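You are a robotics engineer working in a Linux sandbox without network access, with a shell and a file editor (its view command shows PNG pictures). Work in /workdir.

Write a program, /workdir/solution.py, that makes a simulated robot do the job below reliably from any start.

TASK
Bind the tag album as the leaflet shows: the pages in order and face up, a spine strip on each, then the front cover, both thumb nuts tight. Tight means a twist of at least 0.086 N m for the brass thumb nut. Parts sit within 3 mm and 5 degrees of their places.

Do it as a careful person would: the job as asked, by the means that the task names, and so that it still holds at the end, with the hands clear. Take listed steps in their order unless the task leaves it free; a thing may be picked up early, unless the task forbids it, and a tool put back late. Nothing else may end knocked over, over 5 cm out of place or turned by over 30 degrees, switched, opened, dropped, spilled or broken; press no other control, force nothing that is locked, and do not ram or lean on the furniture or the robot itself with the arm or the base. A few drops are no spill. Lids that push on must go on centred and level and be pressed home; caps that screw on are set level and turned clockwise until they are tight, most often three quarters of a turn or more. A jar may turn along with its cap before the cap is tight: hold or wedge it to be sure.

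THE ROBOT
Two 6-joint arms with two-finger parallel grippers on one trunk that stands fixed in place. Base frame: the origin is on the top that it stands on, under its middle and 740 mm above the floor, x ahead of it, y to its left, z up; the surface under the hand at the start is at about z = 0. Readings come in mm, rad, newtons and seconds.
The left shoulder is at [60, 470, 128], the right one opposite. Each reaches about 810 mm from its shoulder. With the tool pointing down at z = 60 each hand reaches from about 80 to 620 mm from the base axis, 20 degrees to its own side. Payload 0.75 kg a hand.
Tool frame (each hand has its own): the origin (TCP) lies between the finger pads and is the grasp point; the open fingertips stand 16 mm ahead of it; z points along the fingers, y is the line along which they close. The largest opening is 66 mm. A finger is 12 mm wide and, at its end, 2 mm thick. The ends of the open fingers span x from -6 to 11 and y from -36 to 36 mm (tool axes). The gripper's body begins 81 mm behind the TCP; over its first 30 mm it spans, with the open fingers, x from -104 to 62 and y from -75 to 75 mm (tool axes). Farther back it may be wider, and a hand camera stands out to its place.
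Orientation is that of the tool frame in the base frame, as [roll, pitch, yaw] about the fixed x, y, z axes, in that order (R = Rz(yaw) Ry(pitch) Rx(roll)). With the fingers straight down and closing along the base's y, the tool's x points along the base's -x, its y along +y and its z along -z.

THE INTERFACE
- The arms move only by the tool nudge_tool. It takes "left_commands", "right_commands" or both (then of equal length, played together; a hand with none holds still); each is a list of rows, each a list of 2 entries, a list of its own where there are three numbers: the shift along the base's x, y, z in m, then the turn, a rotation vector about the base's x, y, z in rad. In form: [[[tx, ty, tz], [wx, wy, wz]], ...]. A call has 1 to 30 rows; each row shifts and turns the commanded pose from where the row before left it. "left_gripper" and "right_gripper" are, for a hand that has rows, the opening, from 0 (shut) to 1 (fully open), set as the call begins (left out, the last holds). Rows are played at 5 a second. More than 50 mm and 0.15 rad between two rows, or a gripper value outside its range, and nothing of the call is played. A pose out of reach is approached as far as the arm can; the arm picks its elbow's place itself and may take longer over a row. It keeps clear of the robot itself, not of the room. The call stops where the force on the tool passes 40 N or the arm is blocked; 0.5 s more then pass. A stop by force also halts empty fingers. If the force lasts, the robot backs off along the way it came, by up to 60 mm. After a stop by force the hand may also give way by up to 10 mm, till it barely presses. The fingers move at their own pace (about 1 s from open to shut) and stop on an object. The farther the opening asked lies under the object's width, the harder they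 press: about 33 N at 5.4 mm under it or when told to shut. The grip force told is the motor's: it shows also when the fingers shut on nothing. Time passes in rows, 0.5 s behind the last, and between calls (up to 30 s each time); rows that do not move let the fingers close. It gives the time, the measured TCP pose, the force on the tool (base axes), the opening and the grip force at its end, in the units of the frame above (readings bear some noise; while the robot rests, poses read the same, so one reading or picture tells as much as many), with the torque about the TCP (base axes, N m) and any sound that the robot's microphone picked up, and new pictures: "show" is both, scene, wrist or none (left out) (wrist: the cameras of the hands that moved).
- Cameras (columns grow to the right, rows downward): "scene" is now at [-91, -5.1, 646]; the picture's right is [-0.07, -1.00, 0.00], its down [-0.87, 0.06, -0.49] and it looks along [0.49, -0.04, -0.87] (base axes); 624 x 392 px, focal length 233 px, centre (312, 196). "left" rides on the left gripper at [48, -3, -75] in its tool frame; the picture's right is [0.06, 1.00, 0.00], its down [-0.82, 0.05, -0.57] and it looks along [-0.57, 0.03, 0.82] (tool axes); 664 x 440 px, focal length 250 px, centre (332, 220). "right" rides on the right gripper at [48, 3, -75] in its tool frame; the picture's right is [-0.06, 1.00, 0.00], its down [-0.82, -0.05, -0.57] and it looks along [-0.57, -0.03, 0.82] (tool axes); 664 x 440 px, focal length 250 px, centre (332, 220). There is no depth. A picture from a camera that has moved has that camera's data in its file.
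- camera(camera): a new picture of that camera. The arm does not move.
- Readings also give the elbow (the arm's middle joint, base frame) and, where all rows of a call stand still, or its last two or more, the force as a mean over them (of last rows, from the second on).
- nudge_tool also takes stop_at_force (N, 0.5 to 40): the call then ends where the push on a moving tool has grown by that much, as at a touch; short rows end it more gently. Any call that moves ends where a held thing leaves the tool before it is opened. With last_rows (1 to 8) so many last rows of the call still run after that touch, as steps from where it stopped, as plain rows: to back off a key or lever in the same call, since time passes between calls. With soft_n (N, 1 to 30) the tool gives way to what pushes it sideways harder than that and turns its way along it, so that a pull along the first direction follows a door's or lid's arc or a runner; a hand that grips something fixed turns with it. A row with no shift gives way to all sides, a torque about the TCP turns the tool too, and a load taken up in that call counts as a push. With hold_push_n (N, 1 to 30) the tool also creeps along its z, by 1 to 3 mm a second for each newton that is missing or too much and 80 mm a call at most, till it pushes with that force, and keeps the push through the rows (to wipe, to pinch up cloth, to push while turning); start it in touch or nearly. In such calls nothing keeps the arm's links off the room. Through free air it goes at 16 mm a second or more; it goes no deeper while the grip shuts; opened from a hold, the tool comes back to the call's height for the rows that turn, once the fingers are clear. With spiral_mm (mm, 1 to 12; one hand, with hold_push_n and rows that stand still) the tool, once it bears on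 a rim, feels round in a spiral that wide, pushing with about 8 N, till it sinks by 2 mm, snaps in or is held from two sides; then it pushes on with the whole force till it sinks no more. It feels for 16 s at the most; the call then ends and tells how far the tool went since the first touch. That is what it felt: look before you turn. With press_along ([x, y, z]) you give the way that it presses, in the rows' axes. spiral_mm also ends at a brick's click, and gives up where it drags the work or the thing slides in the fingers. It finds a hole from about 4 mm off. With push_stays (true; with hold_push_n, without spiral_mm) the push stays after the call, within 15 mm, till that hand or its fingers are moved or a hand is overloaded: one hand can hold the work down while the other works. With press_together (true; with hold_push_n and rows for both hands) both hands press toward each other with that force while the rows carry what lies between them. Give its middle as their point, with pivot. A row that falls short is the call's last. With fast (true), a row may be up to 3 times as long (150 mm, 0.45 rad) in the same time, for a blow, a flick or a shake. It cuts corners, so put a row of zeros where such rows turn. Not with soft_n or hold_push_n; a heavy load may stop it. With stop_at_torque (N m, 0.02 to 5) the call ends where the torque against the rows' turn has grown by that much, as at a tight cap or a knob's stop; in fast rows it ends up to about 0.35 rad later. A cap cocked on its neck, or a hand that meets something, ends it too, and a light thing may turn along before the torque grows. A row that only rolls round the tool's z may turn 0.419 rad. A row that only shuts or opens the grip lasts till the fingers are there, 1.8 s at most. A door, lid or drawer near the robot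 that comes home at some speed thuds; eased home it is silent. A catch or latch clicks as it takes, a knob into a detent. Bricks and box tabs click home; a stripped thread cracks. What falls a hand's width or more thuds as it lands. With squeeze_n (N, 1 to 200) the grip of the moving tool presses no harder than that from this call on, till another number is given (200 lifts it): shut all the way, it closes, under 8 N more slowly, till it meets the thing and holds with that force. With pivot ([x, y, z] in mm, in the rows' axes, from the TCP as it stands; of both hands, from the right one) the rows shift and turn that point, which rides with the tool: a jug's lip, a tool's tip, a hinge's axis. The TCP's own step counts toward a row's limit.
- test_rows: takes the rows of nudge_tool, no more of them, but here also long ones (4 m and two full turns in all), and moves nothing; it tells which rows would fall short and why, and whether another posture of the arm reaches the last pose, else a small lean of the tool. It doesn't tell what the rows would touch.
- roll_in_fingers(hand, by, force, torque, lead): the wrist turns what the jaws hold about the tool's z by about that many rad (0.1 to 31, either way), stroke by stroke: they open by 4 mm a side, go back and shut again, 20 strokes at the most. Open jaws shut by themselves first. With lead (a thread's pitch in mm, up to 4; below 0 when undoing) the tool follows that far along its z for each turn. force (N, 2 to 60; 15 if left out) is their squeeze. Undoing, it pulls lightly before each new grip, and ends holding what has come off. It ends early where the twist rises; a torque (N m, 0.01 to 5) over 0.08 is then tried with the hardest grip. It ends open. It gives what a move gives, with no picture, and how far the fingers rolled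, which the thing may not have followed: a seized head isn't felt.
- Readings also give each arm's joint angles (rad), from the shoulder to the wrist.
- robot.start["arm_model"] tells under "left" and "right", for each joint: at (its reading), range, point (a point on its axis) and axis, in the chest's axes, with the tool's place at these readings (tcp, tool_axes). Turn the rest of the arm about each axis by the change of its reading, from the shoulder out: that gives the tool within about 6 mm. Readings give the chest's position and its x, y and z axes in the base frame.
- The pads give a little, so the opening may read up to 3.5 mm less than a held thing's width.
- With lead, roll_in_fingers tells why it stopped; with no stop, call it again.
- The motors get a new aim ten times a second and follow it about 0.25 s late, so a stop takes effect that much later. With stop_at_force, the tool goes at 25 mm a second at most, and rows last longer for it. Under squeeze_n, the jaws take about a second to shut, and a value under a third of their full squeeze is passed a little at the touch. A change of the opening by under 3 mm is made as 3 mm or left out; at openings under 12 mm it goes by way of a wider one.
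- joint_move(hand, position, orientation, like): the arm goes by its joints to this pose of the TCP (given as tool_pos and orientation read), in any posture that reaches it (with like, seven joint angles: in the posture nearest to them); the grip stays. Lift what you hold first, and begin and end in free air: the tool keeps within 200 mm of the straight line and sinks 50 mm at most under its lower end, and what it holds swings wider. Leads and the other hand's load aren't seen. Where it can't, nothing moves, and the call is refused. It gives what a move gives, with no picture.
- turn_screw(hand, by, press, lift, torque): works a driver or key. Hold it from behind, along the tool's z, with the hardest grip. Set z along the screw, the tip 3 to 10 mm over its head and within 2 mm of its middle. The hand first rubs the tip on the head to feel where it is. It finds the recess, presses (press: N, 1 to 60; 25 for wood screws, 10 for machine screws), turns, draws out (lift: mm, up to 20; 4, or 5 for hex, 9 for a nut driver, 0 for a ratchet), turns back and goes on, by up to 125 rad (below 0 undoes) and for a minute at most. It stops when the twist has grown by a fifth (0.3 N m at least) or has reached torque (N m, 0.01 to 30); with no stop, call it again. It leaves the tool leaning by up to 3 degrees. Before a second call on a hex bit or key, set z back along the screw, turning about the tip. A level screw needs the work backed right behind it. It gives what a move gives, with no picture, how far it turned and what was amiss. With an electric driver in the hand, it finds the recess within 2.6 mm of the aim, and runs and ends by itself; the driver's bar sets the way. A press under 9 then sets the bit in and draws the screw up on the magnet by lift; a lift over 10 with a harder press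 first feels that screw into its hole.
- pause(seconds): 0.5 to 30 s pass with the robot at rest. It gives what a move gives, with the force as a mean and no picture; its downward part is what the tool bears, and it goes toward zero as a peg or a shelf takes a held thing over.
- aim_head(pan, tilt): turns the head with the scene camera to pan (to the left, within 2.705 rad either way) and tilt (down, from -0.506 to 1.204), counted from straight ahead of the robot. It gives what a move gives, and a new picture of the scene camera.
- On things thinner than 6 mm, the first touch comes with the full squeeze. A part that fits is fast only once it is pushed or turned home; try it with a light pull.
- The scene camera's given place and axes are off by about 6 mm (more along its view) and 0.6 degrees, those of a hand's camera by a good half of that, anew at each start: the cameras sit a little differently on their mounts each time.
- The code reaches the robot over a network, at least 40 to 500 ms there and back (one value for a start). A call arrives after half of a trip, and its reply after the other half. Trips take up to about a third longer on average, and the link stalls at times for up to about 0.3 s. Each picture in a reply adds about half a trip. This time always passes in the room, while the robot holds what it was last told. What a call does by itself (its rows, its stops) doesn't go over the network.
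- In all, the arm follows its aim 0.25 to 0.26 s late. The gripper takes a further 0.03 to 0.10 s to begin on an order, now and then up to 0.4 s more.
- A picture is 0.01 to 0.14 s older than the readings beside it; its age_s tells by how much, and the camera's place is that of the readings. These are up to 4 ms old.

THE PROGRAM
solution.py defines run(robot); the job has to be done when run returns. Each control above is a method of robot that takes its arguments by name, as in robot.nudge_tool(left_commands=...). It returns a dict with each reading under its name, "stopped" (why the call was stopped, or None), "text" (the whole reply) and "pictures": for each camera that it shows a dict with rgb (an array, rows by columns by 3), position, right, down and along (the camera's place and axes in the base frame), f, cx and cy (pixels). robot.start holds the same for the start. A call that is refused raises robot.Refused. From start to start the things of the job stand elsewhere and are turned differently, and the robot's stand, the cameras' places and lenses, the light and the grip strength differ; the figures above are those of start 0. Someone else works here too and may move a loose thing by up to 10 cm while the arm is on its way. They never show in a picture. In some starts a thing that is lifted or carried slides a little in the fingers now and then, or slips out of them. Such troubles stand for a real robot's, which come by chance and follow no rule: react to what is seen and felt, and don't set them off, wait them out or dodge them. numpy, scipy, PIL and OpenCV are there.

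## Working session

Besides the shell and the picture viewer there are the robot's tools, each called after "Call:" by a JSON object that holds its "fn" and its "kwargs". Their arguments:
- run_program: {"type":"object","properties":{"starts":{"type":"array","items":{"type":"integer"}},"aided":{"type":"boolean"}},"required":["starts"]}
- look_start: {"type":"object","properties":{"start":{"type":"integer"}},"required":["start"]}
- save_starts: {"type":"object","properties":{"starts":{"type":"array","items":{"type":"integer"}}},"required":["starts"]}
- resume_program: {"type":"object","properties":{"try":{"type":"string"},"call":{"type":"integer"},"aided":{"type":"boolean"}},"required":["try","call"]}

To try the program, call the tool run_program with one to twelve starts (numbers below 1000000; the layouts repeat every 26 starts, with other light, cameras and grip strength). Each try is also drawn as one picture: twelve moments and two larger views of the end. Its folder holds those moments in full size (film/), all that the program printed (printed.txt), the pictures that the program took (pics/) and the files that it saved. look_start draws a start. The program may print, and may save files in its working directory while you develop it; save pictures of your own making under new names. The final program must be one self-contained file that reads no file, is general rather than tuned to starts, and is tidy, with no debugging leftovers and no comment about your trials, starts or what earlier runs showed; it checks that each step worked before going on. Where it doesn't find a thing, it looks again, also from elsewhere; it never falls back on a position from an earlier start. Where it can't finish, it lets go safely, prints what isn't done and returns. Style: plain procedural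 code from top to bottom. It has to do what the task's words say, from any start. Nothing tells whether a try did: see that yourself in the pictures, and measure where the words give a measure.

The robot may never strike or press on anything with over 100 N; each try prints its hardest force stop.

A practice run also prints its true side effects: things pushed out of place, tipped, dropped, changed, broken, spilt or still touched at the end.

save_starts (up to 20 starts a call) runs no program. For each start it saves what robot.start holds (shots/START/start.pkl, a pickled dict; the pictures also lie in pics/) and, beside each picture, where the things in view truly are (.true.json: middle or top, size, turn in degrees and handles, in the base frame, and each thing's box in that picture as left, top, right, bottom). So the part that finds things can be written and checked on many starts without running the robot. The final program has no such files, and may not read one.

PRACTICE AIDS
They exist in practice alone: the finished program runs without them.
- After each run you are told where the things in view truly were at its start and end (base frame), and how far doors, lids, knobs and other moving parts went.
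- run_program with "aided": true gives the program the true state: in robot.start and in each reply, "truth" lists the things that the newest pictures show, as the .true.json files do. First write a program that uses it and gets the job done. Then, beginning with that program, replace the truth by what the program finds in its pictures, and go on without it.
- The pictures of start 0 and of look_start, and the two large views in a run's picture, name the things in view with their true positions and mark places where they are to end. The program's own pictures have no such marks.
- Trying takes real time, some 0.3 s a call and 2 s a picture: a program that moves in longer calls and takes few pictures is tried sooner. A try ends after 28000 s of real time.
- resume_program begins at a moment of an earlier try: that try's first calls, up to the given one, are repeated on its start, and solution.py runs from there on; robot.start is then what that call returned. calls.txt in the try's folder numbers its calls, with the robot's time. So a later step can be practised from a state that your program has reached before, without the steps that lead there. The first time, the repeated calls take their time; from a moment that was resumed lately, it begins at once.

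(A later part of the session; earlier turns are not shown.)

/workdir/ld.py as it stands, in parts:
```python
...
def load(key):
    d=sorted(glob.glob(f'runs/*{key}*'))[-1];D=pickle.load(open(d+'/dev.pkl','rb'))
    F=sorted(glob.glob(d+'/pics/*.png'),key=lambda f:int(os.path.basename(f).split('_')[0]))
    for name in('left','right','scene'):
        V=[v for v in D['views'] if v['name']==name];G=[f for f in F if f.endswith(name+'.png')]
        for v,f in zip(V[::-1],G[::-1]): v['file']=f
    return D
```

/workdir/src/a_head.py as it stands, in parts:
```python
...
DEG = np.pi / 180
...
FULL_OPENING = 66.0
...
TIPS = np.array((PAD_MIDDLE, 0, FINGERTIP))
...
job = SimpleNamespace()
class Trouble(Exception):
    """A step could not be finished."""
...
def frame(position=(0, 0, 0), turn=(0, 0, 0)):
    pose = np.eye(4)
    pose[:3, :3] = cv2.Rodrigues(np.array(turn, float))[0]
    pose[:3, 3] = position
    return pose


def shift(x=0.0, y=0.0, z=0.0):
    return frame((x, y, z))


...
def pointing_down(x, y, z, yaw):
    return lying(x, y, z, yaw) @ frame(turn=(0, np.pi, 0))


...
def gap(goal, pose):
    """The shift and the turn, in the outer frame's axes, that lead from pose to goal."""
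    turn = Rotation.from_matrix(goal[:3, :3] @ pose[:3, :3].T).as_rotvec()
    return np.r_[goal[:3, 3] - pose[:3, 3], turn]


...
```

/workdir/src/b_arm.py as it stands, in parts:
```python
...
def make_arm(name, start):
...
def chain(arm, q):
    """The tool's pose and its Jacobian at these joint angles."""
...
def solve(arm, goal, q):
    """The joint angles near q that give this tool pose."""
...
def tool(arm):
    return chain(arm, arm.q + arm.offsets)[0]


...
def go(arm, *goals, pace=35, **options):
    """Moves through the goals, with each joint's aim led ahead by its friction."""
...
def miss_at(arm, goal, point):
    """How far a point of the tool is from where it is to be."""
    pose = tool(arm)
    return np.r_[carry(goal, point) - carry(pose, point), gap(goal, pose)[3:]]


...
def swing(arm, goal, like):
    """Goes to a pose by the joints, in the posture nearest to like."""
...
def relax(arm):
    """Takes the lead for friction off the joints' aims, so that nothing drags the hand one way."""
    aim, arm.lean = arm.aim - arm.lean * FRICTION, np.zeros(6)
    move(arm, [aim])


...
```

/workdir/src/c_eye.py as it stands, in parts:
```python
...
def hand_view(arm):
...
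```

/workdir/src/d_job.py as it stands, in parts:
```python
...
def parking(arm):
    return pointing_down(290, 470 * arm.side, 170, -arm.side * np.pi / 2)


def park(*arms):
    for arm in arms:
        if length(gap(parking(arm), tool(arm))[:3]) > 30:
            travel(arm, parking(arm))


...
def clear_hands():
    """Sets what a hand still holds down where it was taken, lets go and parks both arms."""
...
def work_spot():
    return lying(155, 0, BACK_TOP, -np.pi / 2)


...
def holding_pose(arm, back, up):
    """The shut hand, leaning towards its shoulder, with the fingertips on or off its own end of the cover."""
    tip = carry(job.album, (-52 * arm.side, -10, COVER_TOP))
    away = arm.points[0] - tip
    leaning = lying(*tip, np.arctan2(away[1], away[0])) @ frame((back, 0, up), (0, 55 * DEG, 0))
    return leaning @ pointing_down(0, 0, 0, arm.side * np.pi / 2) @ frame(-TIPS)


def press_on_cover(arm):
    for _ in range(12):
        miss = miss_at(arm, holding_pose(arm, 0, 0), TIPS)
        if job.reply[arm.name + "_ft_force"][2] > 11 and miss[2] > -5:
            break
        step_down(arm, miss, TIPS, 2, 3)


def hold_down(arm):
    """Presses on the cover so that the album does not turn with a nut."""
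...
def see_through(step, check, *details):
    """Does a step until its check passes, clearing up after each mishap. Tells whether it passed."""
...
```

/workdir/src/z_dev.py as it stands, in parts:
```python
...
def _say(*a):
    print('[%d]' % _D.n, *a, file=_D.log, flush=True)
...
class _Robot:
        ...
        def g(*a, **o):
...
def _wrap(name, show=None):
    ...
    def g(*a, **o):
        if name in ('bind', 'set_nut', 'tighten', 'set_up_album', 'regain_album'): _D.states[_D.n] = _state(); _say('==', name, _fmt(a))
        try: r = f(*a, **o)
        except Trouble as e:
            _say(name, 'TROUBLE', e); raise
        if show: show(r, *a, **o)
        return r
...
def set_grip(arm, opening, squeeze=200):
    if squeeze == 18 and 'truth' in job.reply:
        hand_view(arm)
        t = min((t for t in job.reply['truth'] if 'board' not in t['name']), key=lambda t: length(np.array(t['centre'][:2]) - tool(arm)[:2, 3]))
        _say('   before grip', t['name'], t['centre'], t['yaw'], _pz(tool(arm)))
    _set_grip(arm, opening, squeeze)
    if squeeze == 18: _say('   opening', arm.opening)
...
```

```bash
cd /workdir && sed -n 330,610p src/d_job.py; cat src/z_dev.py; cat src/e5.py; cat mkexp.py; cat sm.sh
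```

```text
    if not found:
        return None
    job.album = lying(*album[:2, 3], BACK_TOP, yaw_of(album))
    return view, album


def regain_album():
    """Looks for the album if it is not where it was, and brings it back if it has been moved."""
    if look_at_album(arm_for(job.album)) is None:
        level = (job.bound - 1) // 2 * 2
        kind = ORDER[level] if level >= 0 else "back"
        job.places[kind] = [job.album @ seat(kind, max(level, -1))]
        try:
            arm, pose = find(kind, job.places[kind][0][2, 3])
        except Trouble:
            return
        job.album = lying(*pose[:2, 3], BACK_TOP, yaw_of(pose))
    off = gap(work_spot(), job.album)
    if length(off[:2]) > 18 or abs(off[5]) > 12 * DEG:
        fetch_album(arm_for(job.album), job.album)
        job.album = work_spot()
        regain_album()


# ---------------------------------------------------------------- pages, strips and cover

def bind(kind, level):
    """Takes a plate, brings its holes down over the posts and lets it go just above the stack."""
    def over(bottom, aside=(0, 0)):
        return job.album @ shift(*aside, bottom - LAYER * level) @ seat(kind, level) @ inverse(held)

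    arm, pose = find(kind)
    held = pick(arm, kind, handy(arm, kind, pose))
    job.places[kind].insert(0, job.album @ seat(kind, level))
    aside = (-18 * arm.side, -15) if kind == "strip" else (-10 * arm.side, -22)
    travel(arm, over(POST_HEIGHT + 26, aside))
    for _ in range(4):
        descend(arm, over(POST_HEIGHT + 12, aside), within=1.5, gate=3)
        held, view = look_in_hand(arm, kind, held)
        album, seen = fit_posts(view, job.album, 5)
        if not posts_seen(seen):
            raise Trouble("the posts are not where they were")
        job.album = album
        middle = holes_of(kind, held @ shift(z=-LAYER)).mean(axis=0)
        go(arm, over(POST_HEIGHT + 14), pace=8)
        descend(arm, over(POST_HEIGHT - 4.5), middle, within=0.5, gate=10)
        held, view = look_in_hand(arm, kind, held)
        if holes_of(kind, inverse(job.album) @ tool(arm) @ held)[:, 2].max() < POST_HEIGHT + 1:
            break
        go(arm, shift(z=20) @ tool(arm), over(POST_HEIGHT + 22, aside), pace=8)
    else:
        raise Trouble(f"the {kind} does not go onto the posts")
    tips = (inverse(held) @ shift(z=FINGERTIP))[2, 3] + LAYER
    descend(arm, over(LAYER * level - tips + (1.2 if kind == "strip" else 0)), middle, within=2, gate=0)
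    release(arm)


def nearest_arm():
    return min(job.arms, key=lambda arm: apart(tool(arm), job.album))


def is_bound(kind, level):
    """Tells whether a plate lies in its place. One that hangs on the posts is pressed down first."""
    arm, shape = nearest_arm(), job.shapes[kind]
    for _ in range(3):
        sight = look_at_album(arm)
        if sight is None:
            return False
        place = sight[1] @ seat(kind, level)
        pose, share = max((fit_shape(sight[0], shape, place @ shift(z=z), (1, 1, 4, 4, 2, 1), (8, 5, 3, 2, 2))
                           for z in (0, 7, 14)), key=lambda found: found[1])
        off = gap(inverse(place) @ pose, np.eye(4))
        if share < 0.55 or length(off[:2]) > 3.5 or abs(off[5]) > 3 * DEG or not has_colour(sight[0], shape, pose):
            return False
        hangs = holes_of(kind, inverse(sight[1]) @ pose)[:, 2].max() - LAYER * (level + 1)
        if hangs < 2.2:
            job.bound = level + 1
            job.places[kind] = job.places[kind][-1:]
            return True
        spine = job.album @ shift(*POSTS.mean(axis=0), LAYER * (level + 1)) @ grasp(arm, kind)
        go(arm, shift(z=hangs + 22) @ spine, pace=15, **{arm.name + "_gripper": 0.0})
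        descend(arm, spine, within=2, gate=0)
        go(arm, shift(z=82 - spine[2, 3]) @ spine, pace=15)
    return False


# ---------------------------------------------------------------- thumb nuts

def nut_place(post):
    """Where the nut on a post is after the turns that it has had."""
    foot = POST_HEIGHT - NUT_SINKS - min(job.screwed.get(post, 0), NUT_TRAVEL)
    return levelled(job.album) @ shift(*POSTS[post], foot + NUT_HEIGHT)


def see_nut(view, near):
    """The pose of the nut that stands about here, or None."""
    for rough in sorted(locate_bores(view, near, 15), key=lambda rough: apart(rough, near)):
        pose, share = measure_nut(view, rough, (3, 3, 0.1, 0.5, 0.5, 8))
        if share > 0.5:
            return levelled(pose)
    return None


def set_nut(post):
    """Takes a thumb nut and stands it on the end of a post."""
    def over(height, aside=0):
        foot = job.album @ pointing_down(POSTS[post, 0] + aside, POSTS[post, 1], height, np.pi * (arm.side < 0))
        return foot @ frame(-carry(held, (0, 0, -NUT_HEIGHT)))

    arm, pose = find("nut")
    held = pick(arm, "nut", handy(arm, "nut", pose))
    job.places["nut"].insert(0, job.album @ shift(*POSTS[post], COVER_TOP + NUT_HEIGHT))
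    travel(arm, over(POST_HEIGHT + 26, 25 * arm.side))
    for _ in range(4):
        descend(arm, over(POST_HEIGHT + 10, 25 * arm.side), within=1.5, gate=3)
        held, view = look_in_hand(arm, "nut", held)
        album, seen = fit_posts(view, job.album, 5, bare=[post])
        if seen.max() < 0.5:
            raise Trouble("the post is not where it was")
        job.album = album
        go(arm, over(POST_HEIGHT + 14), pace=8)
        arm.load.source = over(POST_HEIGHT - NUT_SINKS)  # once the thread has caught, the album hangs on the nut
        descend(arm, arm.load.source, carry(held, (0, 0, -NUT_HEIGHT)), within=0.5, gate=10)
        if tool(arm)[2, 3] - arm.load.source[2, 3] < NUT_SINKS - 0.4:
            return release(arm)
        go(arm, shift(z=16) @ tool(arm), over(POST_HEIGHT + 20, 25 * arm.side), pace=8)
    raise Trouble("the nut does not go onto its post")


def nut_is_set(post):
    sight = look_at_album(nearest_arm())
    nut = None if sight is None else see_nut(sight[0], nut_place(post))
    if nut is None or apart(nut, nut_place(post)) > 3.5:
        return False
    job.screwed[post] = 0.0
    job.places["nut"] = job.places["nut"][-1:]
    return True


def holding_pose(arm, back, up):
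    """The shut hand, leaning towards its shoulder, with the fingertips on or off its own end of the cover."""
    tip = carry(job.album, (-52 * arm.side, -10, COVER_TOP))
    away = arm.points[0] - tip
    leaning = lying(*tip, np.arctan2(away[1], away[0])) @ frame((back, 0, up), (0, 55 * DEG, 0))
    return leaning @ pointing_down(0, 0, 0, arm.side * np.pi / 2) @ frame(-TIPS)


def press_on_cover(arm):
    for _ in range(12):
        miss = miss_at(arm, holding_pose(arm, 0, 0), TIPS)
        if job.reply[arm.name + "_ft_force"][2] > 11 and miss[2] > -5:
            break
        step_down(arm, miss, TIPS, 2, 3)


def hold_down(arm):
    """Presses on the cover so that the album does not turn with a nut."""
    park(*job.arms)
    set_grip(arm, 0, squeeze=10)
    arm.upright = arm.q
    swing(arm, holding_pose(arm, 70, 70), np.array([1.3, 0.2, 2.4, 0, -0.5, -1.57]))
    go(arm, holding_pose(arm, 0, 22), pace=15)
    descend(arm, holding_pose(arm, 0, 6), TIPS, within=2.5, gate=3)
    press_on_cover(arm)


def stop_holding(arm):
    if tool(arm)[2, 3] < 100:
        go(arm, shift(z=30) @ tool(arm), holding_pose(arm, 70, 70), pace=15)
    swing(arm, parking(arm), arm.upright)
    arm.upright = None


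def grip_nut(arm, post, nut, most):
    """Centres the fingers on a nut, across two of its teeth and at most at this yaw, and shuts them."""
    point = np.array((PAD_MIDDLE, 0, 8))
    for _ in range(4):
        nut = see_nut(hand_view(arm), lying(*nut[:2, 3], nut_place(post)[2, 3], yaw_of(nut)))
        if nut is None:
            raise Trouble("the nut is not to be seen on its post")
        yaw = most - (most - yaw_of(nut)) % (30 * DEG)
        goal = pointing_down(*nut[:2, 3], nut[2, 3] - 9.8 + FINGERTIP, yaw) @ shift(x=-PAD_MIDDLE)
        if tool(arm)[2, 3] > goal[2, 3] + 10:
            go(arm, shift(z=tool(arm)[2, 3] - goal[2, 3]) @ goal)
            descend(arm, goal, point, within=1.5, gate=16)
            continue
        start = tool(arm)
        for _ in range(5):
            miss = miss_at(arm, goal, point)
            if length(miss[:2]) < 1.4 and abs(miss[2]) < 1.4 and abs(miss[5]) < 4 * DEG:
                break
            step_down(arm, miss, point, -0.7 * miss[2] * (abs(miss[2]) > 1), 1.0)
        if apart(start, tool(arm)) < 4:
            break
    relax(arm)
    set_grip(arm, 0)
    if abs(arm.opening - job.shapes["nut"].size[1] + 1) > 2.5:
        raise Trouble("the nut is not between the fingers")
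    return nut


def tighten(post):
    """Screws a nut down, stroke by stroke, while the other hand holds the album."""
    arm, holder = job.arms[post], job.arms[1 - post]
    hold_down(holder)
    first = (62.5 + 27.5 * arm.side) * DEG  # between this yaw and 125 degrees less the hands clear each other
    nut = nut_place(post)
    travel(arm, pointing_down(*nut[:2, 3], 88, first - 5 * DEG), **{arm.name + "_gripper": 40 / FULL_OPENING})
    stops = 0
    for _ in range(28):
        nut = grip_nut(arm, post, nut, first)
        before = yaw_of(tool(arm))
        aims = circling(arm, nut[:3, 3], wrap(first - 125 * DEG - before - np.pi))
        stopped = play(arm, aims + aims[-1:], stop_at_torque=TIGHT)
        job.screwed[post] += PITCH * wrap(before - yaw_of(tool(arm))) / (2 * np.pi)
        set_grip(arm, 38)
        if stopped:
            stops += job.screwed[post] > NUT_TRAVEL
            if stops == 2:
                job.tight.add(post)
                return clear_hands()
            press_on_cover(holder)
        move(arm, circling(arm, nut[:3, 3], wrap(first - 5 * DEG - yaw_of(tool(arm)) - np.pi)))
    raise Trouble("the nut does not get tight")


def nut_is_tight(post):
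    sight = look_at_album(job.arms[post])
    nut = None if sight is None else see_nut(sight[0], nut_place(post))
    return post in job.tight and nut is not None and apart(nut, nut_place(post)) < 3.5


# ---------------------------------------------------------------- the job

def see_through(step, check, *details):
    """Does a step until its check passes, clearing up after each mishap. Tells whether it passed."""
    for attempt in range(7):
        try:
            if attempt > 0:
                clear_hands()
                if job.album is not None:
                    regain_album()
                if check(*details):
                    return True
            step(*details)
            if check(*details):
                return True
        except (Trouble, job.robot.Refused) as trouble:
            print(f"trying again: {trouble}")
    return False


def setup(robot):
    job.robot, job.shapes = robot, make_shapes()
    job.arms = [make_arm(name, robot.start) for name in ("left", "right")]
    job.places, job.sightings = {}, []
    job.album, job.bound, job.screwed, job.tight = None, 0, {}, set()


def run(robot):
    setup(robot)
    note(robot.aim_head(pan=0, tilt=1.0))
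    steps = [("setting out the back", set_up_album, lambda: job.album is not None)]
    steps += [(f"binding the {kind} (layer {level + 1})", bind, is_bound, kind, level) for level, kind in enumerate(ORDER)]
    for post, side in ((1, "right"), (0, "left")):
        steps += [(f"setting on the {side} nut", set_nut, nut_is_set, post),
                  (f"tightening the {side} nut", tighten, nut_is_tight, post)]
    while steps and see_through(*steps[0][1:]):
        steps.pop(0)
    cleared = see_through(clear_hands, lambda: True)
    if steps or not cleared:
        print("Not done: " + ", ".join([step[0] for step in steps] + ["clearing the hands"] * (not cleared)))
    else:
        print("The album is bound and both nuts are tight.")


# ================================================================ development only
import pickle as _pk, traceback as _tb, sys as _sys
np.set_printoptions(precision=2, suppress=True, linewidth=200)
_D = SimpleNamespace(n=0, views=[], states={}, log=open('dev.txt', 'w'))
def _say(*a):
    print('[%d]' % _D.n, *a, file=_D.log, flush=True)
def _pz(p):
    return None if p is None else '(%.1f %.1f %.1f | %.2f %.2f %.2f)' % (*p[:3, 3], *Rotation.from_matrix(p[:3, :3]).as_euler('xyz', degrees=True))
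def _fmt(v):
    if isinstance(v, np.ndarray) and v.shape == (4, 4): return _pz(v)
    if isinstance(v, SimpleNamespace): return getattr(v, 'name', 'obj')
    if isinstance(v, (tuple, list)): return '[' + ' '.join(map(_fmt, v[:6])) + ']'
    if isinstance(v, float): return '%.2f' % v
    return 'fn' if callable(v) else str(v)
def _state():
    return _pk.dumps(dict(job={k: v for k, v in vars(job).items() if k not in ('robot', 'shapes', 'reply')}))
class _Robot:
    def __init__(s, r): s._r = r; s.start = r.start; s.Refused = r.Refused
    def __getattr__(s, k):
        f = getattr(s._r, k)
        def g(*a, **o):
            _D.n += 1
            r = f(*a, **o)
            if k not in ('nudge_tool', 'camera', 'joint_move') or r.get('stopped'): _say(k, {x: y for x, y in o.items() if 'commands' not in x}, r.get('stopped'), r['text'].split('time_s')[0][:400])
            _watch(r)
            if k == 'nudge_tool' and not r.get('stopped') and not r['text'].startswith('time_s'): _say('NOTE', r['text'].split('time_s')[0][:300])
            for l in r['text'].split('\n'):
                if 'sound' in l or 'heard' in l: _say('SOUND', l)
            return r
        return g
def _wrap(name, show=None):
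    f = globals().get(name)
    if f is None: return
    def g(*a, **o):
        if name in ('bind', 'set_nut', 'tighten', 'set_up_album', 'regain_album'): _D.states[_D.n] = _state(); _say('==', name, _fmt(a))
        try: r = f(*a, **o)
        except Trouble as e:
            _say(name, 'TROUBLE', e); raise
        if show: show(r, *a, **o)
        return r
    globals()[name] = g
def _show_view(v, arm=None):
    v.n = _D.n; v.fits = []
    _D.views.append(dict(n=_D.n, name=arm.name if arm else 'scene', pose=v.pose, f=v.f, centre=v.centre, fits=v.fits, tone=arm and arm.table_tone, opening=arm and arm.opening, tool=arm and tool(arm), q=arm and arm.q))
def _show_fit(r, view, guess, edges, colour, spread, reaches):
    pts = edges(carry(inverse(r[0]), view.pose[:3, 3]))[0]
    px = project(view, carry(r[0], pts))
    view.fits.append(dict(pose=r[0], share=r[1], guess=guess, colour=str(colour), px=px, shown=sample(view.clear, px[None])[0] > .99))
    d = gap(inverse(guess) @ r[0], np.eye(4))
    if _sys._getframe(3).f_code.co_name not in ('measure', 'measure_nut', '<listcomp>'): _say('  fit', colour, '%.2f' % r[1], d[:3], d[3:] / DEG)
_wrap('hand_view', _show_view); _wrap('scene_view', _show_view); _wrap('fit', _show_fit)
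_wrap('measure', lambda r, v, k, *a, **o: _say('  measure', k, _fmt(r)))
_wrap('measure_nut', lambda r, *a, **o: _say('  nut', _fmt(r)))
_wrap('fit_offsets', lambda r: _say('  offsets', np.concatenate([a.offsets for a in job.arms]) / DEG))
_wrap('check_camera', lambda r, a: _say('mount', a.name, _pz(a.mount), a.table_tone))
_wrap('look_in_hand', lambda r, a, k, h: _say('  held', k, _pz(r[0]), 'opening', a.opening, 'grip', job.reply[a.name + '_finger_force']))
_wrap('descend', lambda r, a, g, point=(0, 0, 0), **o: _say('  descend', r, 'z %.1f' % g[2, 3], miss_at(a, g, point)[:3], miss_at(a, g, point)[3:] / DEG, 'F', job.reply[a.name + '_ft_force']))
def _show_posts(r, view, album, *a, **o):
    px = np.vstack([project(view, carry(r[0], post_edges(p, carry(inverse(r[0]), view.pose[:3, 3]))[0])) for p in POSTS])
    view.fits.append(dict(pose=r[0], share=r[1].mean(), guess=album, colour='posts', px=px, shown=np.ones(len(px), bool)))
    d = gap(inverse(album) @ r[0], np.eye(4))
    if r[1].max() > .4: _say('  posts', r[1], d[:3], '%.2f' % (d[5] / DEG))
_wrap('fit_posts', _show_posts)
_D.steps = []
_wrap('step_down', lambda r, a, miss, point, drop, within: _D.steps.append(dict(n=_D.n, arm=a.name, within=within, drop=drop, z=tool(a)[2, 3], miss=miss, aim=a.aim, q=a.q, sag=a.sag, lean=a.lean)))
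_wrap('survey', lambda r, k, top: _say('survey', k, [tuple(int(x) for x in p[:2, 3]) for p in r]))
for _n in ('bind', 'set_nut', 'tighten', 'set_up_album', 'regain_album', 'clear_hands', 'pick', 'find'): _wrap(_n)
for _n in ('is_bound', 'nut_is_set', 'nut_is_tight'): _wrap(_n, lambda r, *a: _say('CHECK', a, r, _pz(job.album)))
_wrap('hold_down', lambda r, a: _say('hold', job.reply[a.name + '_ft_force'], miss_at(a, holding_pose(a, 0, 0), (3, 0, 16))[:3]))
_wrap('grip_nut', lambda r, a, post, *x: (_say('  grip %.1f' % (job.screwed[post] / .8 * 6.283), _pz(inverse(tool(a)) @ r), 'z %.1f' % tool(a)[2, 3], a.opening, _pz(r), job.reply[other(a).name + '_ft_force']), _truth('back', 'nut')))
_set_grip = set_grip
def set_grip(arm, opening, squeeze=200):
    if squeeze == 18 and 'truth' in job.reply:
        hand_view(arm)
        t = min((t for t in job.reply['truth'] if 'board' not in t['name']), key=lambda t: length(np.array(t['centre'][:2]) - tool(arm)[:2, 3]))
        _say('   before grip', t['name'], t['centre'], t['yaw'], _pz(tool(arm)))
    _set_grip(arm, opening, squeeze)
    if squeeze == 18: _say('   opening', arm.opening)
_D.seen = {}
def _watch(r):
    for t in r.get('truth', []):
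        if 'strip' in t['name'] or 'nut' in t['name']: continue
        old = _D.seen.get(t['name']); _D.seen[t['name']] = t
        if old and length(np.subtract(old['centre'], t['centre'])) > 8 and not any(a.load for a in job.arms) and t['centre'][0] > 190: _say('MOVED', t['name'], old['centre'], old['yaw'], t['centre'], t['yaw'], t.get('tilt'))
_run = run
def _restore(robot, blob):
    setup(robot); vars(job).update(_pk.loads(blob)['job']); note(robot.start)
    job.places = {k: v if isinstance(v, list) else [v] for k, v in job.places.items()}
    for a in job.arms:
        a.load, a.upright = getattr(a, 'load', None), getattr(a, 'upright', None)
        t = a.table_tone
        if len(t) == 3: a.table_tone = np.array([t[0], t[1], t[0] + t[1], t[2]])
def run(robot):
    try: (globals().get('_experiment') or _run)(_Robot(robot))
    except Exception:
        _say(_tb.format_exc()); print(_tb.format_exc()[-120:])
    finally:
        _D.states[_D.n] = _state()
        _pk.dump(dict(steps=_D.steps, views=_D.views, states=_D.states), open('dev.pkl', 'wb'))

def _mark(label=''):
    _D.states[_D.n] = _state(); _say('== mark', label)
def _truth(*keys):
    for t in job.reply.get('truth', []):
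        if any(k in str(t.get('name')) for k in keys) and abs(t['centre'][1]) < 120: _say('   truth', t['name'][:11], t.get('centre'), t.get('yaw'), t.get('tilt'), t.get('foot_top_z'))

def _short(r, name):
    return ' | '.join(l for l in r['text'].split('\n') if not l.startswith(('left' if name == 'right' else 'right', 'chest', 'head', name + '_elbow', name + '_orient', name + '_tool')))
def _go(robot):
    job.bound = 9
    for post in (1, 0):
        _say(see_through(set_nut, nut_is_set, post))
        _say(see_through(tighten, nut_is_tight, post))
    clear_hands()
import sys,base64,zlib,subprocess,pickle,glob
# mkexp.py RUNKEY CALL file.py : dev build that restores the job's state of that call and runs file's _go(robot)
d=sorted(glob.glob(f'runs/*{sys.argv[1]}*'))[-1];D=pickle.load(open(d+'/dev.pkl','rb'))
n=int(sys.argv[2]);blob=base64.b64encode(zlib.compress(D['states'][n])).decode()
open('/tmp/extra.py','w').write(open(sys.argv[3]).read()+f'''
def _experiment(robot):
    import base64, zlib
    _D.n = {n}
    _restore(robot, zlib.decompress(base64.b64decode("{blob}")))
    _go(robot)
''')
subprocess.run(['./mk.sh','/tmp/extra.py']);print(d)
#!/bin/bash
# sm.sh N: digest of the last N runs
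for d in $(ls -d runs/* | tail -$1); do echo "## $d $(tail -1 $d/calls.txt | cut -d' ' -f1-3) | $(tail -1 $d/printed.txt | cut -c1-150)"; grep "TROUBLE\|MOVED\|NOTE\|SOUND\|) False\|stopped\|Error" $d/dev.txt | grep -v "\] \(bind\|set_nut\|tighten\|set_up_album\) TROUBLE xx\|torque grew" | cut -c1-170 | head -${2:-12}; done
```

```bash
cd /workdir && ls runs | tail -12; ls runs/030_start4; ls runs/030_start4/film; grep -n "== tighten" -A60 runs/030_start4/dev.txt | cut -c1-220 | head -150
```

```text
025_start3
026_start3
027_start3
028_start3
029_start0
029_start1
029_start2
029_start4
030_start1
030_start4
030_start6
030_start7
calls.txt
dev.pkl
dev.txt
film
film.png
pics
printed.txt
solution.py
00_0s.png
01_45s.png
02_94s.png
03_162s.png
04_255s.png
05_383s.png
06_553s.png
07_683s.png
08_822s.png
09_953s.png
10_1175s.png
11_1432s.png
342:[497] == tighten [1]
343-[506]   descend True z 51.2 [-0.58  0.94  0.38] [ 0.21 -0.26 -0.42] F [0.5, -0.3, 2.2]
344-[512] hold [-0.7, 3.6, 11.3] [-0.6   1.74 -0.97]
345-[515]   nut [(169.1 -34.4 54.3 | 0.02 0.04 -90.05) 0.83]
346-[526]   descend True z 60.5 [ 0.47 -0.05 -0.06] [-0.19  0.33  0.34] F [0.3, 0.7, 1.0]
347-[527]   nut [(169.2 -34.8 54.3 | -0.06 0.07 -90.26) 0.85]
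348-[529]   grip 0.0 (1.8 0.3 6.0 | 179.93 -0.07 -60.25) z 60.3 23.1 (169.2 -34.8 54.3 | 0.00 0.00 -90.26) [-0.6, 0.1, 9.6]
349-[529]    truth album back  [160.0, 10.0, 22.0] -89.0 0 [0.0, 45.0]
350-[529]    truth brass thumb [178.0, -31.0, 48.0] 136.0 0 [41.0, 55.0]
351-[533]   nut [(169.2 -35.3 54.1 | -0.07 0.10 -89.26) 0.89]
352-[537]   grip 2.1 (2.6 -0.4 6.5 | 179.60 -0.35 -60.62) z 60.6 23.4 (169.2 -35.3 54.1 | 0.00 0.00 -89.26) [-0.4, 0.6, 9.8]
353-[537]    truth album back  [160.0, 10.0, 22.0] -89.0 0 [0.0, 45.0]
354-[537]    truth brass thumb [177.0, -31.0, 48.0] 16.0 0 [41.0, 54.0]
355-[541]   nut [(168.7 -35.5 53.8 | -0.00 0.08 -88.37) 0.85]
356-[544]   grip 4.2 (1.6 -0.1 5.6 | 179.67 -0.39 -60.65) z 59.4 23.1 (168.7 -35.5 53.8 | 0.00 0.00 -88.37) [0.8, -0.2, 9.5]
357-[544]    truth album back  [159.0, 10.0, 23.0] -90.0 0 [0.0, 45.0]
358-[544]    truth brass thumb [177.0, -32.0, 48.0] -103.0 0 [41.0, 54.0]
359-[548]   nut [(167.1 -36.0 53.5 | 0.01 0.07 -89.66) 0.86]
360-[555]   grip 6.3 (3.4 -0.0 7.6 | 179.54 0.01 -59.52) z 61.2 23.4 (167.1 -36.0 53.5 | 0.00 0.00 -89.66) [0.0, -0.3, 9.7]
361-[555]    truth album back  [159.0, 10.0, 23.0] -90.0 0 [0.0, 45.0]
362-[555]    truth brass thumb [175.0, -32.0, 47.0] 136.0 0 [41.0, 54.0]
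363-[559]   nut [(166.6 -36.4 53.3 | -0.06 0.05 -89.78) 0.84]
364-[563]   grip 8.4 (1.5 0.1 7.1 | 179.53 0.01 -59.69) z 60.4 23.1 (166.6 -36.4 53.3 | 0.00 0.00 -89.78) [-0.2, -0.2, 9.3]
365-[563]    truth album back  [158.0, 10.0, 23.0] -91.0 0 [0.0, 45.0]
366-[563]    truth brass thumb [175.0, -33.0, 47.0] 17.0 0 [41.0, 54.0]
367-[567]   nut [(163.7 -37.5 53.0 | -0.02 -0.01 -89.43) 0.84]
368-[571]   grip 10.5 (3.3 -0.0 6.7 | 179.79 0.01 -60.15) z 59.7 23.4 (163.7 -37.5 53.0 | 0.00 0.00 -89.43) [0.5, -1.3, 9.8]
369-[571]    truth album back  [157.0, 9.0, 23.0] -93.0 0 [0.0, 45.0]
370-[571]    truth brass thumb [172.0, -34.0, 47.0] -104.0 0 [40.0, 53.0]
371-[575]   nut [(162.6 -38.0 52.7 | -0.05 0.07 -89.29) 0.86]
372-[579]   grip 12.6 (2.8 0.2 8.0 | 179.94 -0.07 -60.06) z 60.8 23.4 (162.6 -38.0 52.7 | 0.00 0.00 -89.29) [-0.6, 0.4, 9.4]
373-[579]    truth album back  [156.0, 9.0, 23.0] -93.0 0 [0.0, 45.0]
374-[579]    truth brass thumb [171.0, -34.0, 47.0] 137.0 0 [40.0, 53.0]
375-[583]   nut [(163.3 -37.8 52.5 | -0.01 0.07 -89.83) 0.88]
376-[586]   grip 14.7 (2.1 -0.1 5.2 | 179.56 -0.13 -60.38) z 57.6 23.4 (163.3 -37.8 52.5 | 0.00 0.00 -89.83) [0.4, 0.1, 9.8]
377-[586]    truth album back  [157.0, 9.0, 23.0] -93.0 0 [0.0, 45.0]
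378-[586]    truth brass thumb [171.0, -34.0, 46.0] 16.0 0 [40.0, 53.0]
379-[590]   nut [(160.9 -39.1 52.2 | 0.00 0.04 -88.71) 0.86]
380-[594]   grip 16.7 (2.3 0.0 6.6 | 179.85 0.11 -60.24) z 58.8 23.1 (160.9 -39.1 52.2 | 0.00 0.00 -88.71) [0.0, -1.1, 10.3]
381-[594]    truth album back  [155.0, 8.0, 23.0] -94.0 0 [0.0, 45.0]
382-[594]    truth brass thumb [169.0, -35.0, 46.0] -103.0 0 [39.0, 52.0]
383-[598]   nut [(159.9 -39.4 51.9 | -0.06 0.04 -89.32) 0.88]
384-[601]   grip 18.8 (2.8 0.0 6.1 | 179.62 -0.03 -60.42) z 58.1 23.4 (159.9 -39.4 51.9 | 0.00 0.00 -89.32) [0.3, -0.5, 8.3]
385-[601]    truth album back  [155.0, 8.0, 23.0] -95.0 0 [0.0, 45.0]
386-[601]    truth brass thumb [168.0, -36.0, 46.0] 137.0 0 [39.0, 52.0]
387-[605]   nut [(159.7 -39.4 51.7 | 0.01 0.07 -88.99) 0.88]
388-[609]   grip 20.9 (3.5 0.1 6.2 | 179.67 0.07 -60.70) z 57.9 23.4 (159.7 -39.4 51.7 | 0.00 0.00 -88.99) [0.6, -0.1, 10.1]
389-[609]    truth album back  [155.0, 8.0, 22.0] -95.0 0 [0.0, 45.0]
390-[609]    truth brass thumb [168.0, -36.0, 45.0] 17.0 0 [39.0, 52.0]
391-[613]   nut [(159.4 -39.7 51.4 | 0.03 0.09 -88.77) 0.89]
392-[618]   grip 23.0 (3.4 0.0 6.3 | 179.82 0.06 -60.18) z 57.7 23.4 (159.4 -39.7 51.4 | 0.00 0.00 -88.77) [-1.1, 0.7, 9.9]
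393-[618]    truth album back  [155.0, 8.0, 22.0] -95.0 0 [0.0, 45.0]
394-[618]    truth brass thumb [168.0, -36.0, 45.0] -103.0 0 [39.0, 52.0]
395-[622]   nut [(159.4 -39.4 51.1 | -0.01 0.08 -89.54) 0.86]
396-[626]   grip 25.1 (2.7 0.1 6.4 | 179.32 -0.08 -60.60) z 57.5 23.4 (159.4 -39.4 51.1 | 0.00 0.00 -89.54) [0.2, -0.3, 9.4]
397-[626]    truth album back  [155.0, 8.0, 22.0] -95.0 0 [0.0, 45.0]
398-[626]    truth brass thumb [168.0, -36.0, 45.0] 136.0 0 [38.0, 51.0]
399-[630]   nut [(158.5 -40.1 50.9 | 0.04 0.06 -88.92) 0.86]
400-[636]   grip 27.2 (2.7 -0.2 5.0 | 179.53 0.02 -60.13) z 55.9 23.4 (158.5 -40.1 50.9 | 0.00 0.00 -88.92) [-0.1, 0.8, 10.3]
401-[636]    truth album back  [154.0, 7.0, 22.0] -96.0 0 [0.0, 45.0]
402-[636]    truth brass thumb [167.0, -36.0, 45.0] 17.0 0 [38.0, 51.0]
```

```bash
cd /workdir && ls start0/pics; cat sh.py; cat ld.py; cat off.py | head -60
```

```text
000_left.json
000_left.png
000_right.json
000_right.png
000_scene.json
000_scene.png
import sys,pickle,glob,cv2,numpy as np
# sh.py RUN n,n,n [scale] [cols] [crop]: pictures with the fitted models drawn in
from ld import load
D=load(sys.argv[1])
ns=[int(x) for x in sys.argv[2].split(',')];s=float(sys.argv[3]) if len(sys.argv)>3 else 1;cols=int(sys.argv[4]) if len(sys.argv)>4 else 2
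crop=[int(x) for x in sys.argv[5].split(',')] if len(sys.argv)>5 else [0,0,664,440]
ims=[]
for v in D['views']:
    if v['n'] not in ns: continue
    im=cv2.imread(v['file']);im=cv2.copyMakeBorder(im,0,440-im.shape[0],0,664-im.shape[1],0)
    im=cv2.resize(im[crop[1]:crop[3],crop[0]:crop[2]],None,fx=s,fy=s,interpolation=cv2.INTER_CUBIC)
    best={}
    for f in v['fits']:
        if f['share']>=best.get(f['colour'],dict(share=-1))['share']: best[f['colour']]=f
    for f in best.values():
        for p,o in zip(f['px'],f['shown']):
            if o: cv2.circle(im,tuple(np.round(((p-crop[:2]+.5)*s-.5)*8).astype(int).tolist()),5,(255,0,255) if f['colour']=='posts' else (0,255,0),-1,cv2.LINE_AA,3)
    cv2.putText(im,str(v['n'])+' '+' '.join('%s %.2f'%(c,f['share']) for c,f in best.items()),(3,12),0,.45,(255,255,0));ims.append(im)
while len(ims)%cols: ims.append(ims[0]*0)
cv2.imwrite('pics/m.png',np.vstack([np.hstack(ims[i:i+cols]) for i in range(0,len(ims),cols)]))
import pickle,glob,os
def load(key):
    d=sorted(glob.glob(f'runs/*{key}*'))[-1];D=pickle.load(open(d+'/dev.pkl','rb'))
    F=sorted(glob.glob(d+'/pics/*.png'),key=lambda f:int(os.path.basename(f).split('_')[0]))
    for name in('left','right','scene'):
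        V=[v for v in D['views'] if v['name']==name];G=[f for f in F if f.endswith(name+'.png')]
        for v,f in zip(V[::-1],G[::-1]): v['file']=f
    return D
import pickle,json,glob,sys,os
from PIL import Image
exec(open('src/a_head.py').read()+open('src/b_arm.py').read()+open('src/c_eye.py').read()+open('src/d_job.py').read())
np.set_printoptions(precision=2,suppress=True,linewidth=170)
SH=job.shapes=make_shapes()
def sview(p):
    axes=np.transpose([p['right'],p['down'],p['along']])
    v=make_view(p,frame(p['position'],Rotation.from_matrix(axes).as_rotvec()),np.zeros(4));v.tone-=bare_table_tone(v);return v
NAMES={'album back with two posts':'back','black spine strip':'strip','album front cover':'cover','brass thumb nut':'nut','teal tag page':'teal page','cream tag page':'cream page','red tag page':'red page','blue tag page':'blue page'}
from ld import load
def t4(t): return t if len(t)==4 else np.array([t[0],t[1],t[0]+t[1],t[2]])
def hview(v,mask=True):
    p=dict(rgb=np.array(Image.open(v['file']).convert('RGB')),f=v['f'],cx=v['centre'][0]+.5,cy=v['centre'][1]+.5)
    arm=SimpleNamespace(name='x',aim=None,table_tone=t4(v['tone']),mount=inverse(v['tool'])@v['pose'],opening=v['opening'])
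    global play,tool
    p0,t0=play,tool;play=lambda *a,**o:None;tool=lambda a:v['tool'];job.reply=dict(pictures=dict(x=p))
    try: return hand_view(arm)
    finally: play,tool=p0,t0
def tiles(ims,cols,out='pics/m.png'):
    ims=list(ims)
    while len(ims)%cols: ims.append(ims[0]*0)
    Image.fromarray(np.vstack([np.hstack(ims[i:i+cols]) for i in range(0,len(ims),cols)]).astype(np.uint8)).save(out)
def crop(view,c,r,s,pts=(),txt=''):
    M=np.array([[s,0,r*s-c[0]*s],[0,s,r*s-c[1]*s]]);im=np.clip(cv2.warpAffine(view.rgb,M,(2*r*s,2*r*s),flags=cv2.INTER_CUBIC),0,255).astype(np.uint8)
    for p in pts: cv2.circle(im,tuple(np.round((M@[*p,1])*8).astype(int).tolist()),8,(0,0,255),-1,cv2.LINE_AA,3)
    cv2.putText(im,txt,(2,11),0,.4,(0,255,0));return im
```

View /workdir/runs/030_start4/film.png

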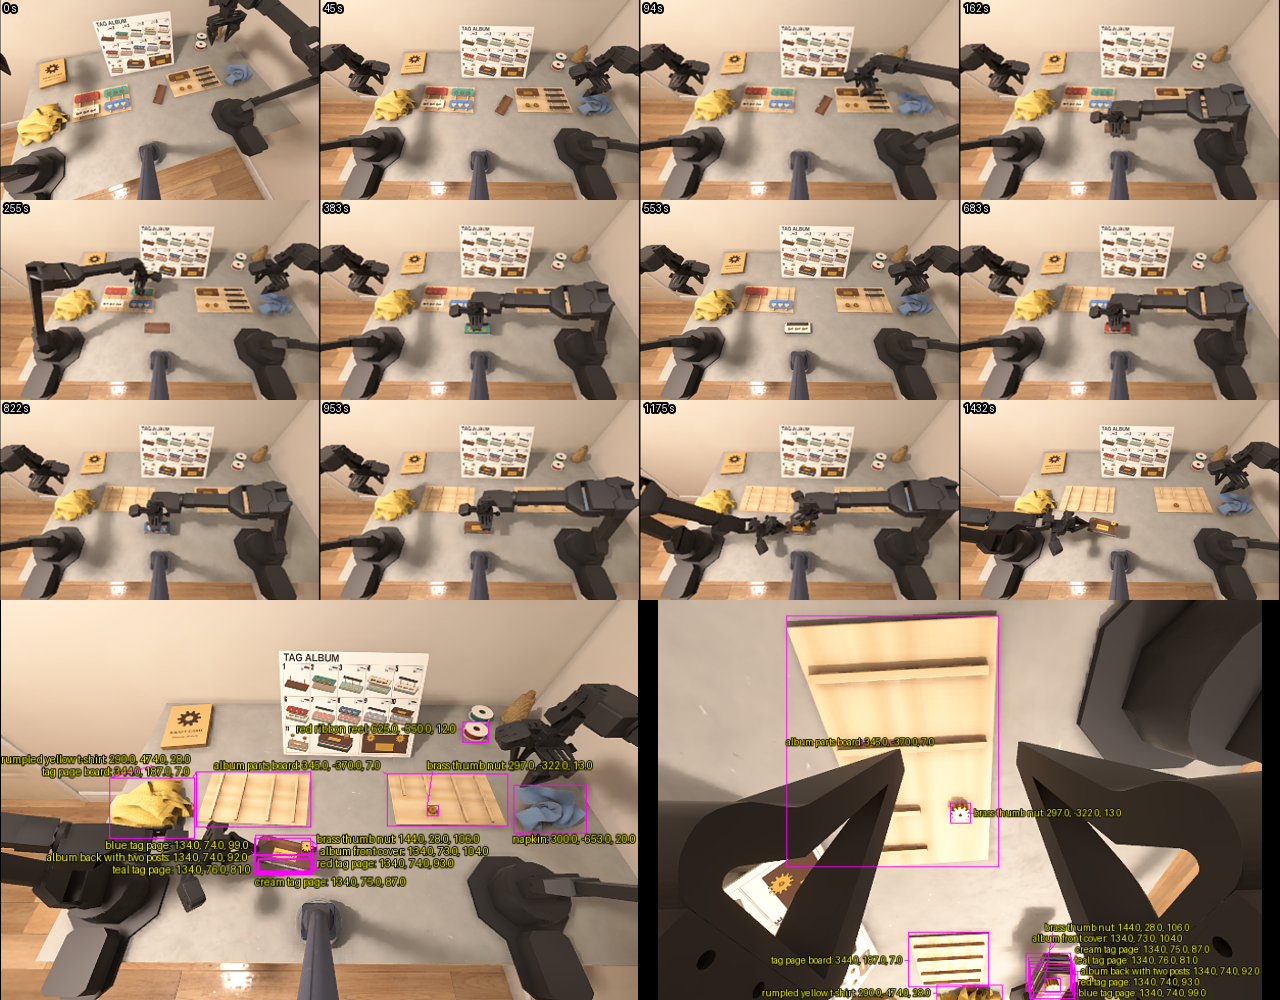

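```bash
cd /workdir && sed -n 402,470p runs/030_start4/dev.txt | cut -c1-260
```

```text
[636]    truth brass thumb [167.0, -36.0, 45.0] 17.0 0 [38.0, 51.0]
[640]   nut [(158.3 -39.9 50.6 | 0.04 0.01 -89.24) 0.82]
[642]   grip 29.3 (3.7 -0.1 4.8 | 179.26 0.46 -61.52) z 55.5 23.4 (158.3 -39.9 50.6 | 0.00 0.00 -89.24) [-0.3, -1.0, 8.9]
[642]    truth album back  [154.0, 7.0, 23.0] -96.0 0 [0.0, 45.0]
[642]    truth brass thumb [166.0, -36.0, 44.0] -103.0 0 [38.0, 51.0]
[646]   nut [(155.4 -40.6 50.3 | 0.04 0.09 -87.45) 0.84]
[650]   grip 31.4 (3.8 -0.1 7.1 | 179.61 0.11 -60.22) z 57.5 23.4 (155.4 -40.6 50.3 | 0.00 0.00 -87.45) [0.9, -0.5, 9.0]
[650]    truth album back  [152.0, 7.0, 23.0] -98.0 0 [0.0, 45.0]
[650]    truth brass thumb [164.0, -37.0, 44.0] 138.0 0 [38.0, 51.0]
[654]   nut [(155.3 -41.0 50.1 | -0.02 0.09 -89.51) 0.84]
[657]   grip 33.5 (2.6 -0.1 8.4 | 179.40 0.21 -60.46) z 58.4 23.4 (155.3 -41.0 50.1 | 0.00 0.00 -89.51) [0.1, -0.4, 8.5]
[657]    truth album back  [152.0, 7.0, 23.0] -98.0 0 [0.0, 45.0]
[657]    truth brass thumb [164.0, -37.0, 44.0] 16.0 0 [37.0, 50.0]
[661]   nut [(152.5 -41.7 49.8 | -0.01 0.04 -88.31) 0.82]
[665]   nut [(152.4 -41.7 49.8 | 0.10 0.11 -88.27) 0.82]
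[667]   grip 35.6 (3.1 -0.0 6.4 | -179.98 0.48 -60.77) z 56.2 23.4 (152.4 -41.7 49.8 | 0.00 0.00 -88.27) [-0.5, -0.7, 9.4]
[667]    truth album back  [151.0, 6.0, 22.0] -99.0 0 [0.0, 45.0]
[667]    truth brass thumb [161.0, -38.0, 44.0] -102.0 0 [37.0, 50.0]
[671]   nut [(151.1 -41.9 49.5 | 0.06 0.09 -88.72) 0.83]
[675]   grip 37.7 (3.2 -0.2 7.8 | 179.57 0.13 -60.27) z 57.3 23.4 (151.1 -41.9 49.5 | 0.00 0.00 -88.72) [0.2, -0.2, 9.7]
[675]    truth album back  [150.0, 6.0, 22.0] -100.0 0 [0.0, 45.0]
[675]    truth brass thumb [159.0, -38.0, 43.0] 137.0 0 [37.0, 50.0]
[676] nudge_tool {'stop_at_torque': 0.16} stopped in row 4 (right hand): the torque grew by the amount asked; the commanded pose is now the measured one 
[689]   nut [(150.8 -42.5 49.5 | 0.07 0.01 -78.24) 0.83]
[693]   grip 38.0 (2.6 -0.2 5.2 | 179.77 -0.33 -86.96) z 54.7 23.4 (150.8 -42.5 49.5 | 0.00 0.00 -78.24) [-0.8, 0.9, 13.2]
[693]    truth album back  [150.0, 5.0, 23.0] -100.0 0 [0.0, 45.0]
[693]    truth brass thumb [159.0, -39.0, 43.0] 118.0 0 [37.0, 50.0]
[694] nudge_tool {'stop_at_torque': 0.16} stopped in row 4 (right hand): the torque grew by the amount asked; the commanded pose is now the measured one 
```

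```bash
cd /workdir && cat > /tmp/h1.py <<'E'
exec(open('off.py').read())
st=pickle.load(open('shots/4/start.pkl','rb'))
job.arms=[make_arm(n,st) for n in('left','right')]
job.album=work_spot()
def hp(arm, back, up, p=55):
    tips = job.album @ shift(-(48 + back) * arm.side, 0, 8 + up)
    return tips @ frame(turn=(0, -p * DEG * arm.side, 0)) @ pointing_down(0, 0, 0, np.pi * (arm.side < 0)) @ frame(-TIPS)
for a in job.arms:
    print(a.name,a.limits.T)
    q=solve(a,parking(a),a.q);print('park',q)
    q2=solve(a,pointing_down(155,0,60,-a.side*np.pi/2),q);print('work',q2)
    for b,u in((70,70),(35,30),(35,0),(0,0)):
        q=solve(a,hp(a,b,u),np.array([1.3,.2,2.4,0,-.5,0]));print(b,u,q,np.abs(gap(hp(a,b,u),chain(a,q)[0])).max().round(3), (hp(a,b,u)@a.mount)[:3,3])
    # path by joints from park
    q0=solve(a,parking(a),a.q);q1=solve(a,hp(a,70,70),np.array([1.3,.2,2.4,0,-.5,0]))
    for s in np.linspace(0,1,9):
        P=chain(a,q0+s*(q1-q0))[0];print('   ',P[:3,3],P[:3,2])
E
python3 /tmp/h1.py; grep -n "joint_move" runs/030_start4/calls.txt | cut -c1-300 | head
```

```text
left [[-3.05 -1.82  0.03 -3.05 -1.83 -3.05]
 [ 3.05  1.22  3.11  3.05  2.2   3.05]]
park [-0.   -0.41  2.17 -0.    1.38 -1.57]
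work [ 1.37  0.51  1.41 -0.    1.22 -0.2 ]
70 70 [ 1.08 -0.2   2.6  -1.22 -0.43  0.89] 0.0 [152.   218.35 102.33]
35 30 [ 1.15  0.04  2.54 -0.81 -0.48  0.5 ] 0.0 [152.   183.35  62.33]
35 0 [ 1.15  0.16  2.55 -0.66 -0.58  0.32] 0.0 [152.   183.35  32.33]
0 0 [ 1.2   0.22  2.43 -0.63 -0.52  0.34] 0.0 [152.   148.35  32.33]
    [290. 470. 170.] [ 0. -0. -1.]
    [323.26 462.27 152.58] [ 0.17  0.12 -0.98]
    [355.01 438.26 142.53] [ 0.35  0.15 -0.92]
    [378.22 395.77 137.25] [ 0.53  0.08 -0.84]
    [384.49 337.01 133.66] [ 0.64 -0.08 -0.76]
    [366.41 269.14 128.98] [ 0.66 -0.31 -0.69]
    [320.09 203.38 121.46] [ 0.55 -0.55 -0.63]
    [247.07 152.84 110.88] [ 0.32 -0.74 -0.6 ]
    [155.   129.39  98.63] [-0.   -0.82 -0.57]
right [[-3.05 -1.82  0.03 -3.05 -1.83 -3.05]
 [ 3.05  1.22  3.11  3.05  2.2   3.05]]
park [ 0.   -0.41  2.17 -0.    1.38 -1.57]
work [ 1.37  0.51  1.41 -0.    1.22 -0.2 ]
70 70 [ 1.08 -0.2   2.6  -1.22 -0.42  0.89] 0.0 [ 152.   -218.35  102.33]
35 30 [ 1.15  0.04  2.54 -0.81 -0.48  0.5 ] 0.0 [ 152.   -183.35   62.33]
35 0 [ 1.15  0.16  2.55 -0.66 -0.58  0.32] 0.0 [ 152.   -183.35   32.33]
0 0 [ 1.2   0.22  2.43 -0.63 -0.52  0.34] 0.0 [ 152.   -148.35   32.33]
    [ 290. -470.  170.] [ 0. -0. -1.]
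    [ 323.25 -462.2   152.58] [ 0.17 -0.12 -0.98]
    [ 354.97 -438.12  142.51] [ 0.35 -0.15 -0.92]
    [ 378.13 -395.61  137.2 ] [ 0.53 -0.08 -0.85]
    [ 384.36 -336.87  133.58] [ 0.64  0.08 -0.76]
    [ 366.25 -269.04  128.89] [ 0.66  0.31 -0.69]
    [ 319.94 -203.35  121.38] [ 0.55  0.55 -0.63]
    [ 246.98 -152.85  110.83] [ 0.32  0.74 -0.6 ]
    [ 155.   -129.39   98.63] [-0.    0.82 -0.57]
2:2 2.7 s joint_move
4:4 9.8 s joint_move
501:501 978.3 s joint_move
```

```bash
cd /workdir && cp -r src src_030 && python3 - <<'E'
s=open('src/d_job.py').read()
a=s.index('def holding_pose');b=s.index('def grip_nut')
s=s[:a]+'''def holding_pose(arm, back, up):
    """The hand, leaning towards its shoulder, with its fingers at or off the sides of its own end of the album."""
    tips = job.album @ shift(-(48 + back) * arm.side, 0, 8 + up)
    leaning = frame(turn=(0, -55 * DEG * arm.side, 0)) @ pointing_down(0, 0, 0, np.pi * (arm.side < 0))
    return tips @ leaning @ frame(-TIPS)


def hold_album(arm):
    """Grips one end of the album, so that it does not turn with a nut."""
    park(*job.arms)
    set_grip(arm, FULL_OPENING)
    arm.upright = arm.q
    swing(arm, holding_pose(arm, 70, 70), np.array([1.1, -0.2, 2.6, -1.2, -0.45, 0.9]))
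    go(arm, holding_pose(arm, 50, 35), pace=15)
    hand_view(arm)
    go(arm, holding_pose(arm, 35, 0), pace=8)
    hand_view(arm)
    go(arm, holding_pose(arm, 0, 0), pace=8)
    hand_view(arm)
    relax(arm)
    set_grip(arm, 0, squeeze=25)
    hand_view(arm)
    if abs(arm.opening - job.shapes["back"].size[1] + 1) > 2.5:
        raise Trouble("the album is not between the fingers")


def stop_holding(arm):
    if tool(arm)[2, 3] < 80:
        set_grip(arm, FULL_OPENING)
        go(arm, holding_pose(arm, 35, 10), holding_pose(arm, 70, 70), pace=10)
    swing(arm, parking(arm), arm.upright)
    arm.upright = None


'''+s[b:]
s=s.replace('hold_down(holder)','hold_album(holder)').replace('            press_on_cover(holder)\n','')
open('src/d_job.py','w').write(s)
z=open('src/z_dev.py').read()
z=z.replace("_wrap('hold_down', lambda r, a: _say('hold', ","_wrap('hold_album', lambda r, a: _say('hold', a.opening, ").replace("old['yaw']","old.get('yaw')").replace("t['centre'], t['yaw'], t.get('tilt')","t['centre'], t.get('yaw'), t.get('tilt')").replace("t['centre'], t['yaw'], _pz","t['centre'], t.get('yaw'), _pz")
z=z.replace("_D.steps = []","_wrap('go', lambda r, a, *g, **o: a.upright is not None and _say('  go', miss_at(a, g[-1], TIPS)[:3], miss_at(a, g[-1], TIPS)[3:] / DEG, a.q))\n_D.steps = []")
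open('src/z_dev.py','w').write(z)
E
cat > src/e5.py <<'E'
def _go(robot):
    job.bound = 9
    _say(see_through(tighten, nut_is_tight, 1))
    _say(see_through(set_nut, nut_is_set, 0))
    _say(see_through(tighten, nut_is_tight, 0))
    clear_hands()
E
python3 mkexp.py 030_start4 497 src/e5.py; head -3 runs/030_start4/printed.txt; ls runs/030_start4/../ | head -3
```

```text
runs/030_start4
trying again: it found no way there; nothing moved
trying again: it found no way there; nothing moved
trying again: it found no way there; nothing moved
002_start1
004_start0
005_start5
```

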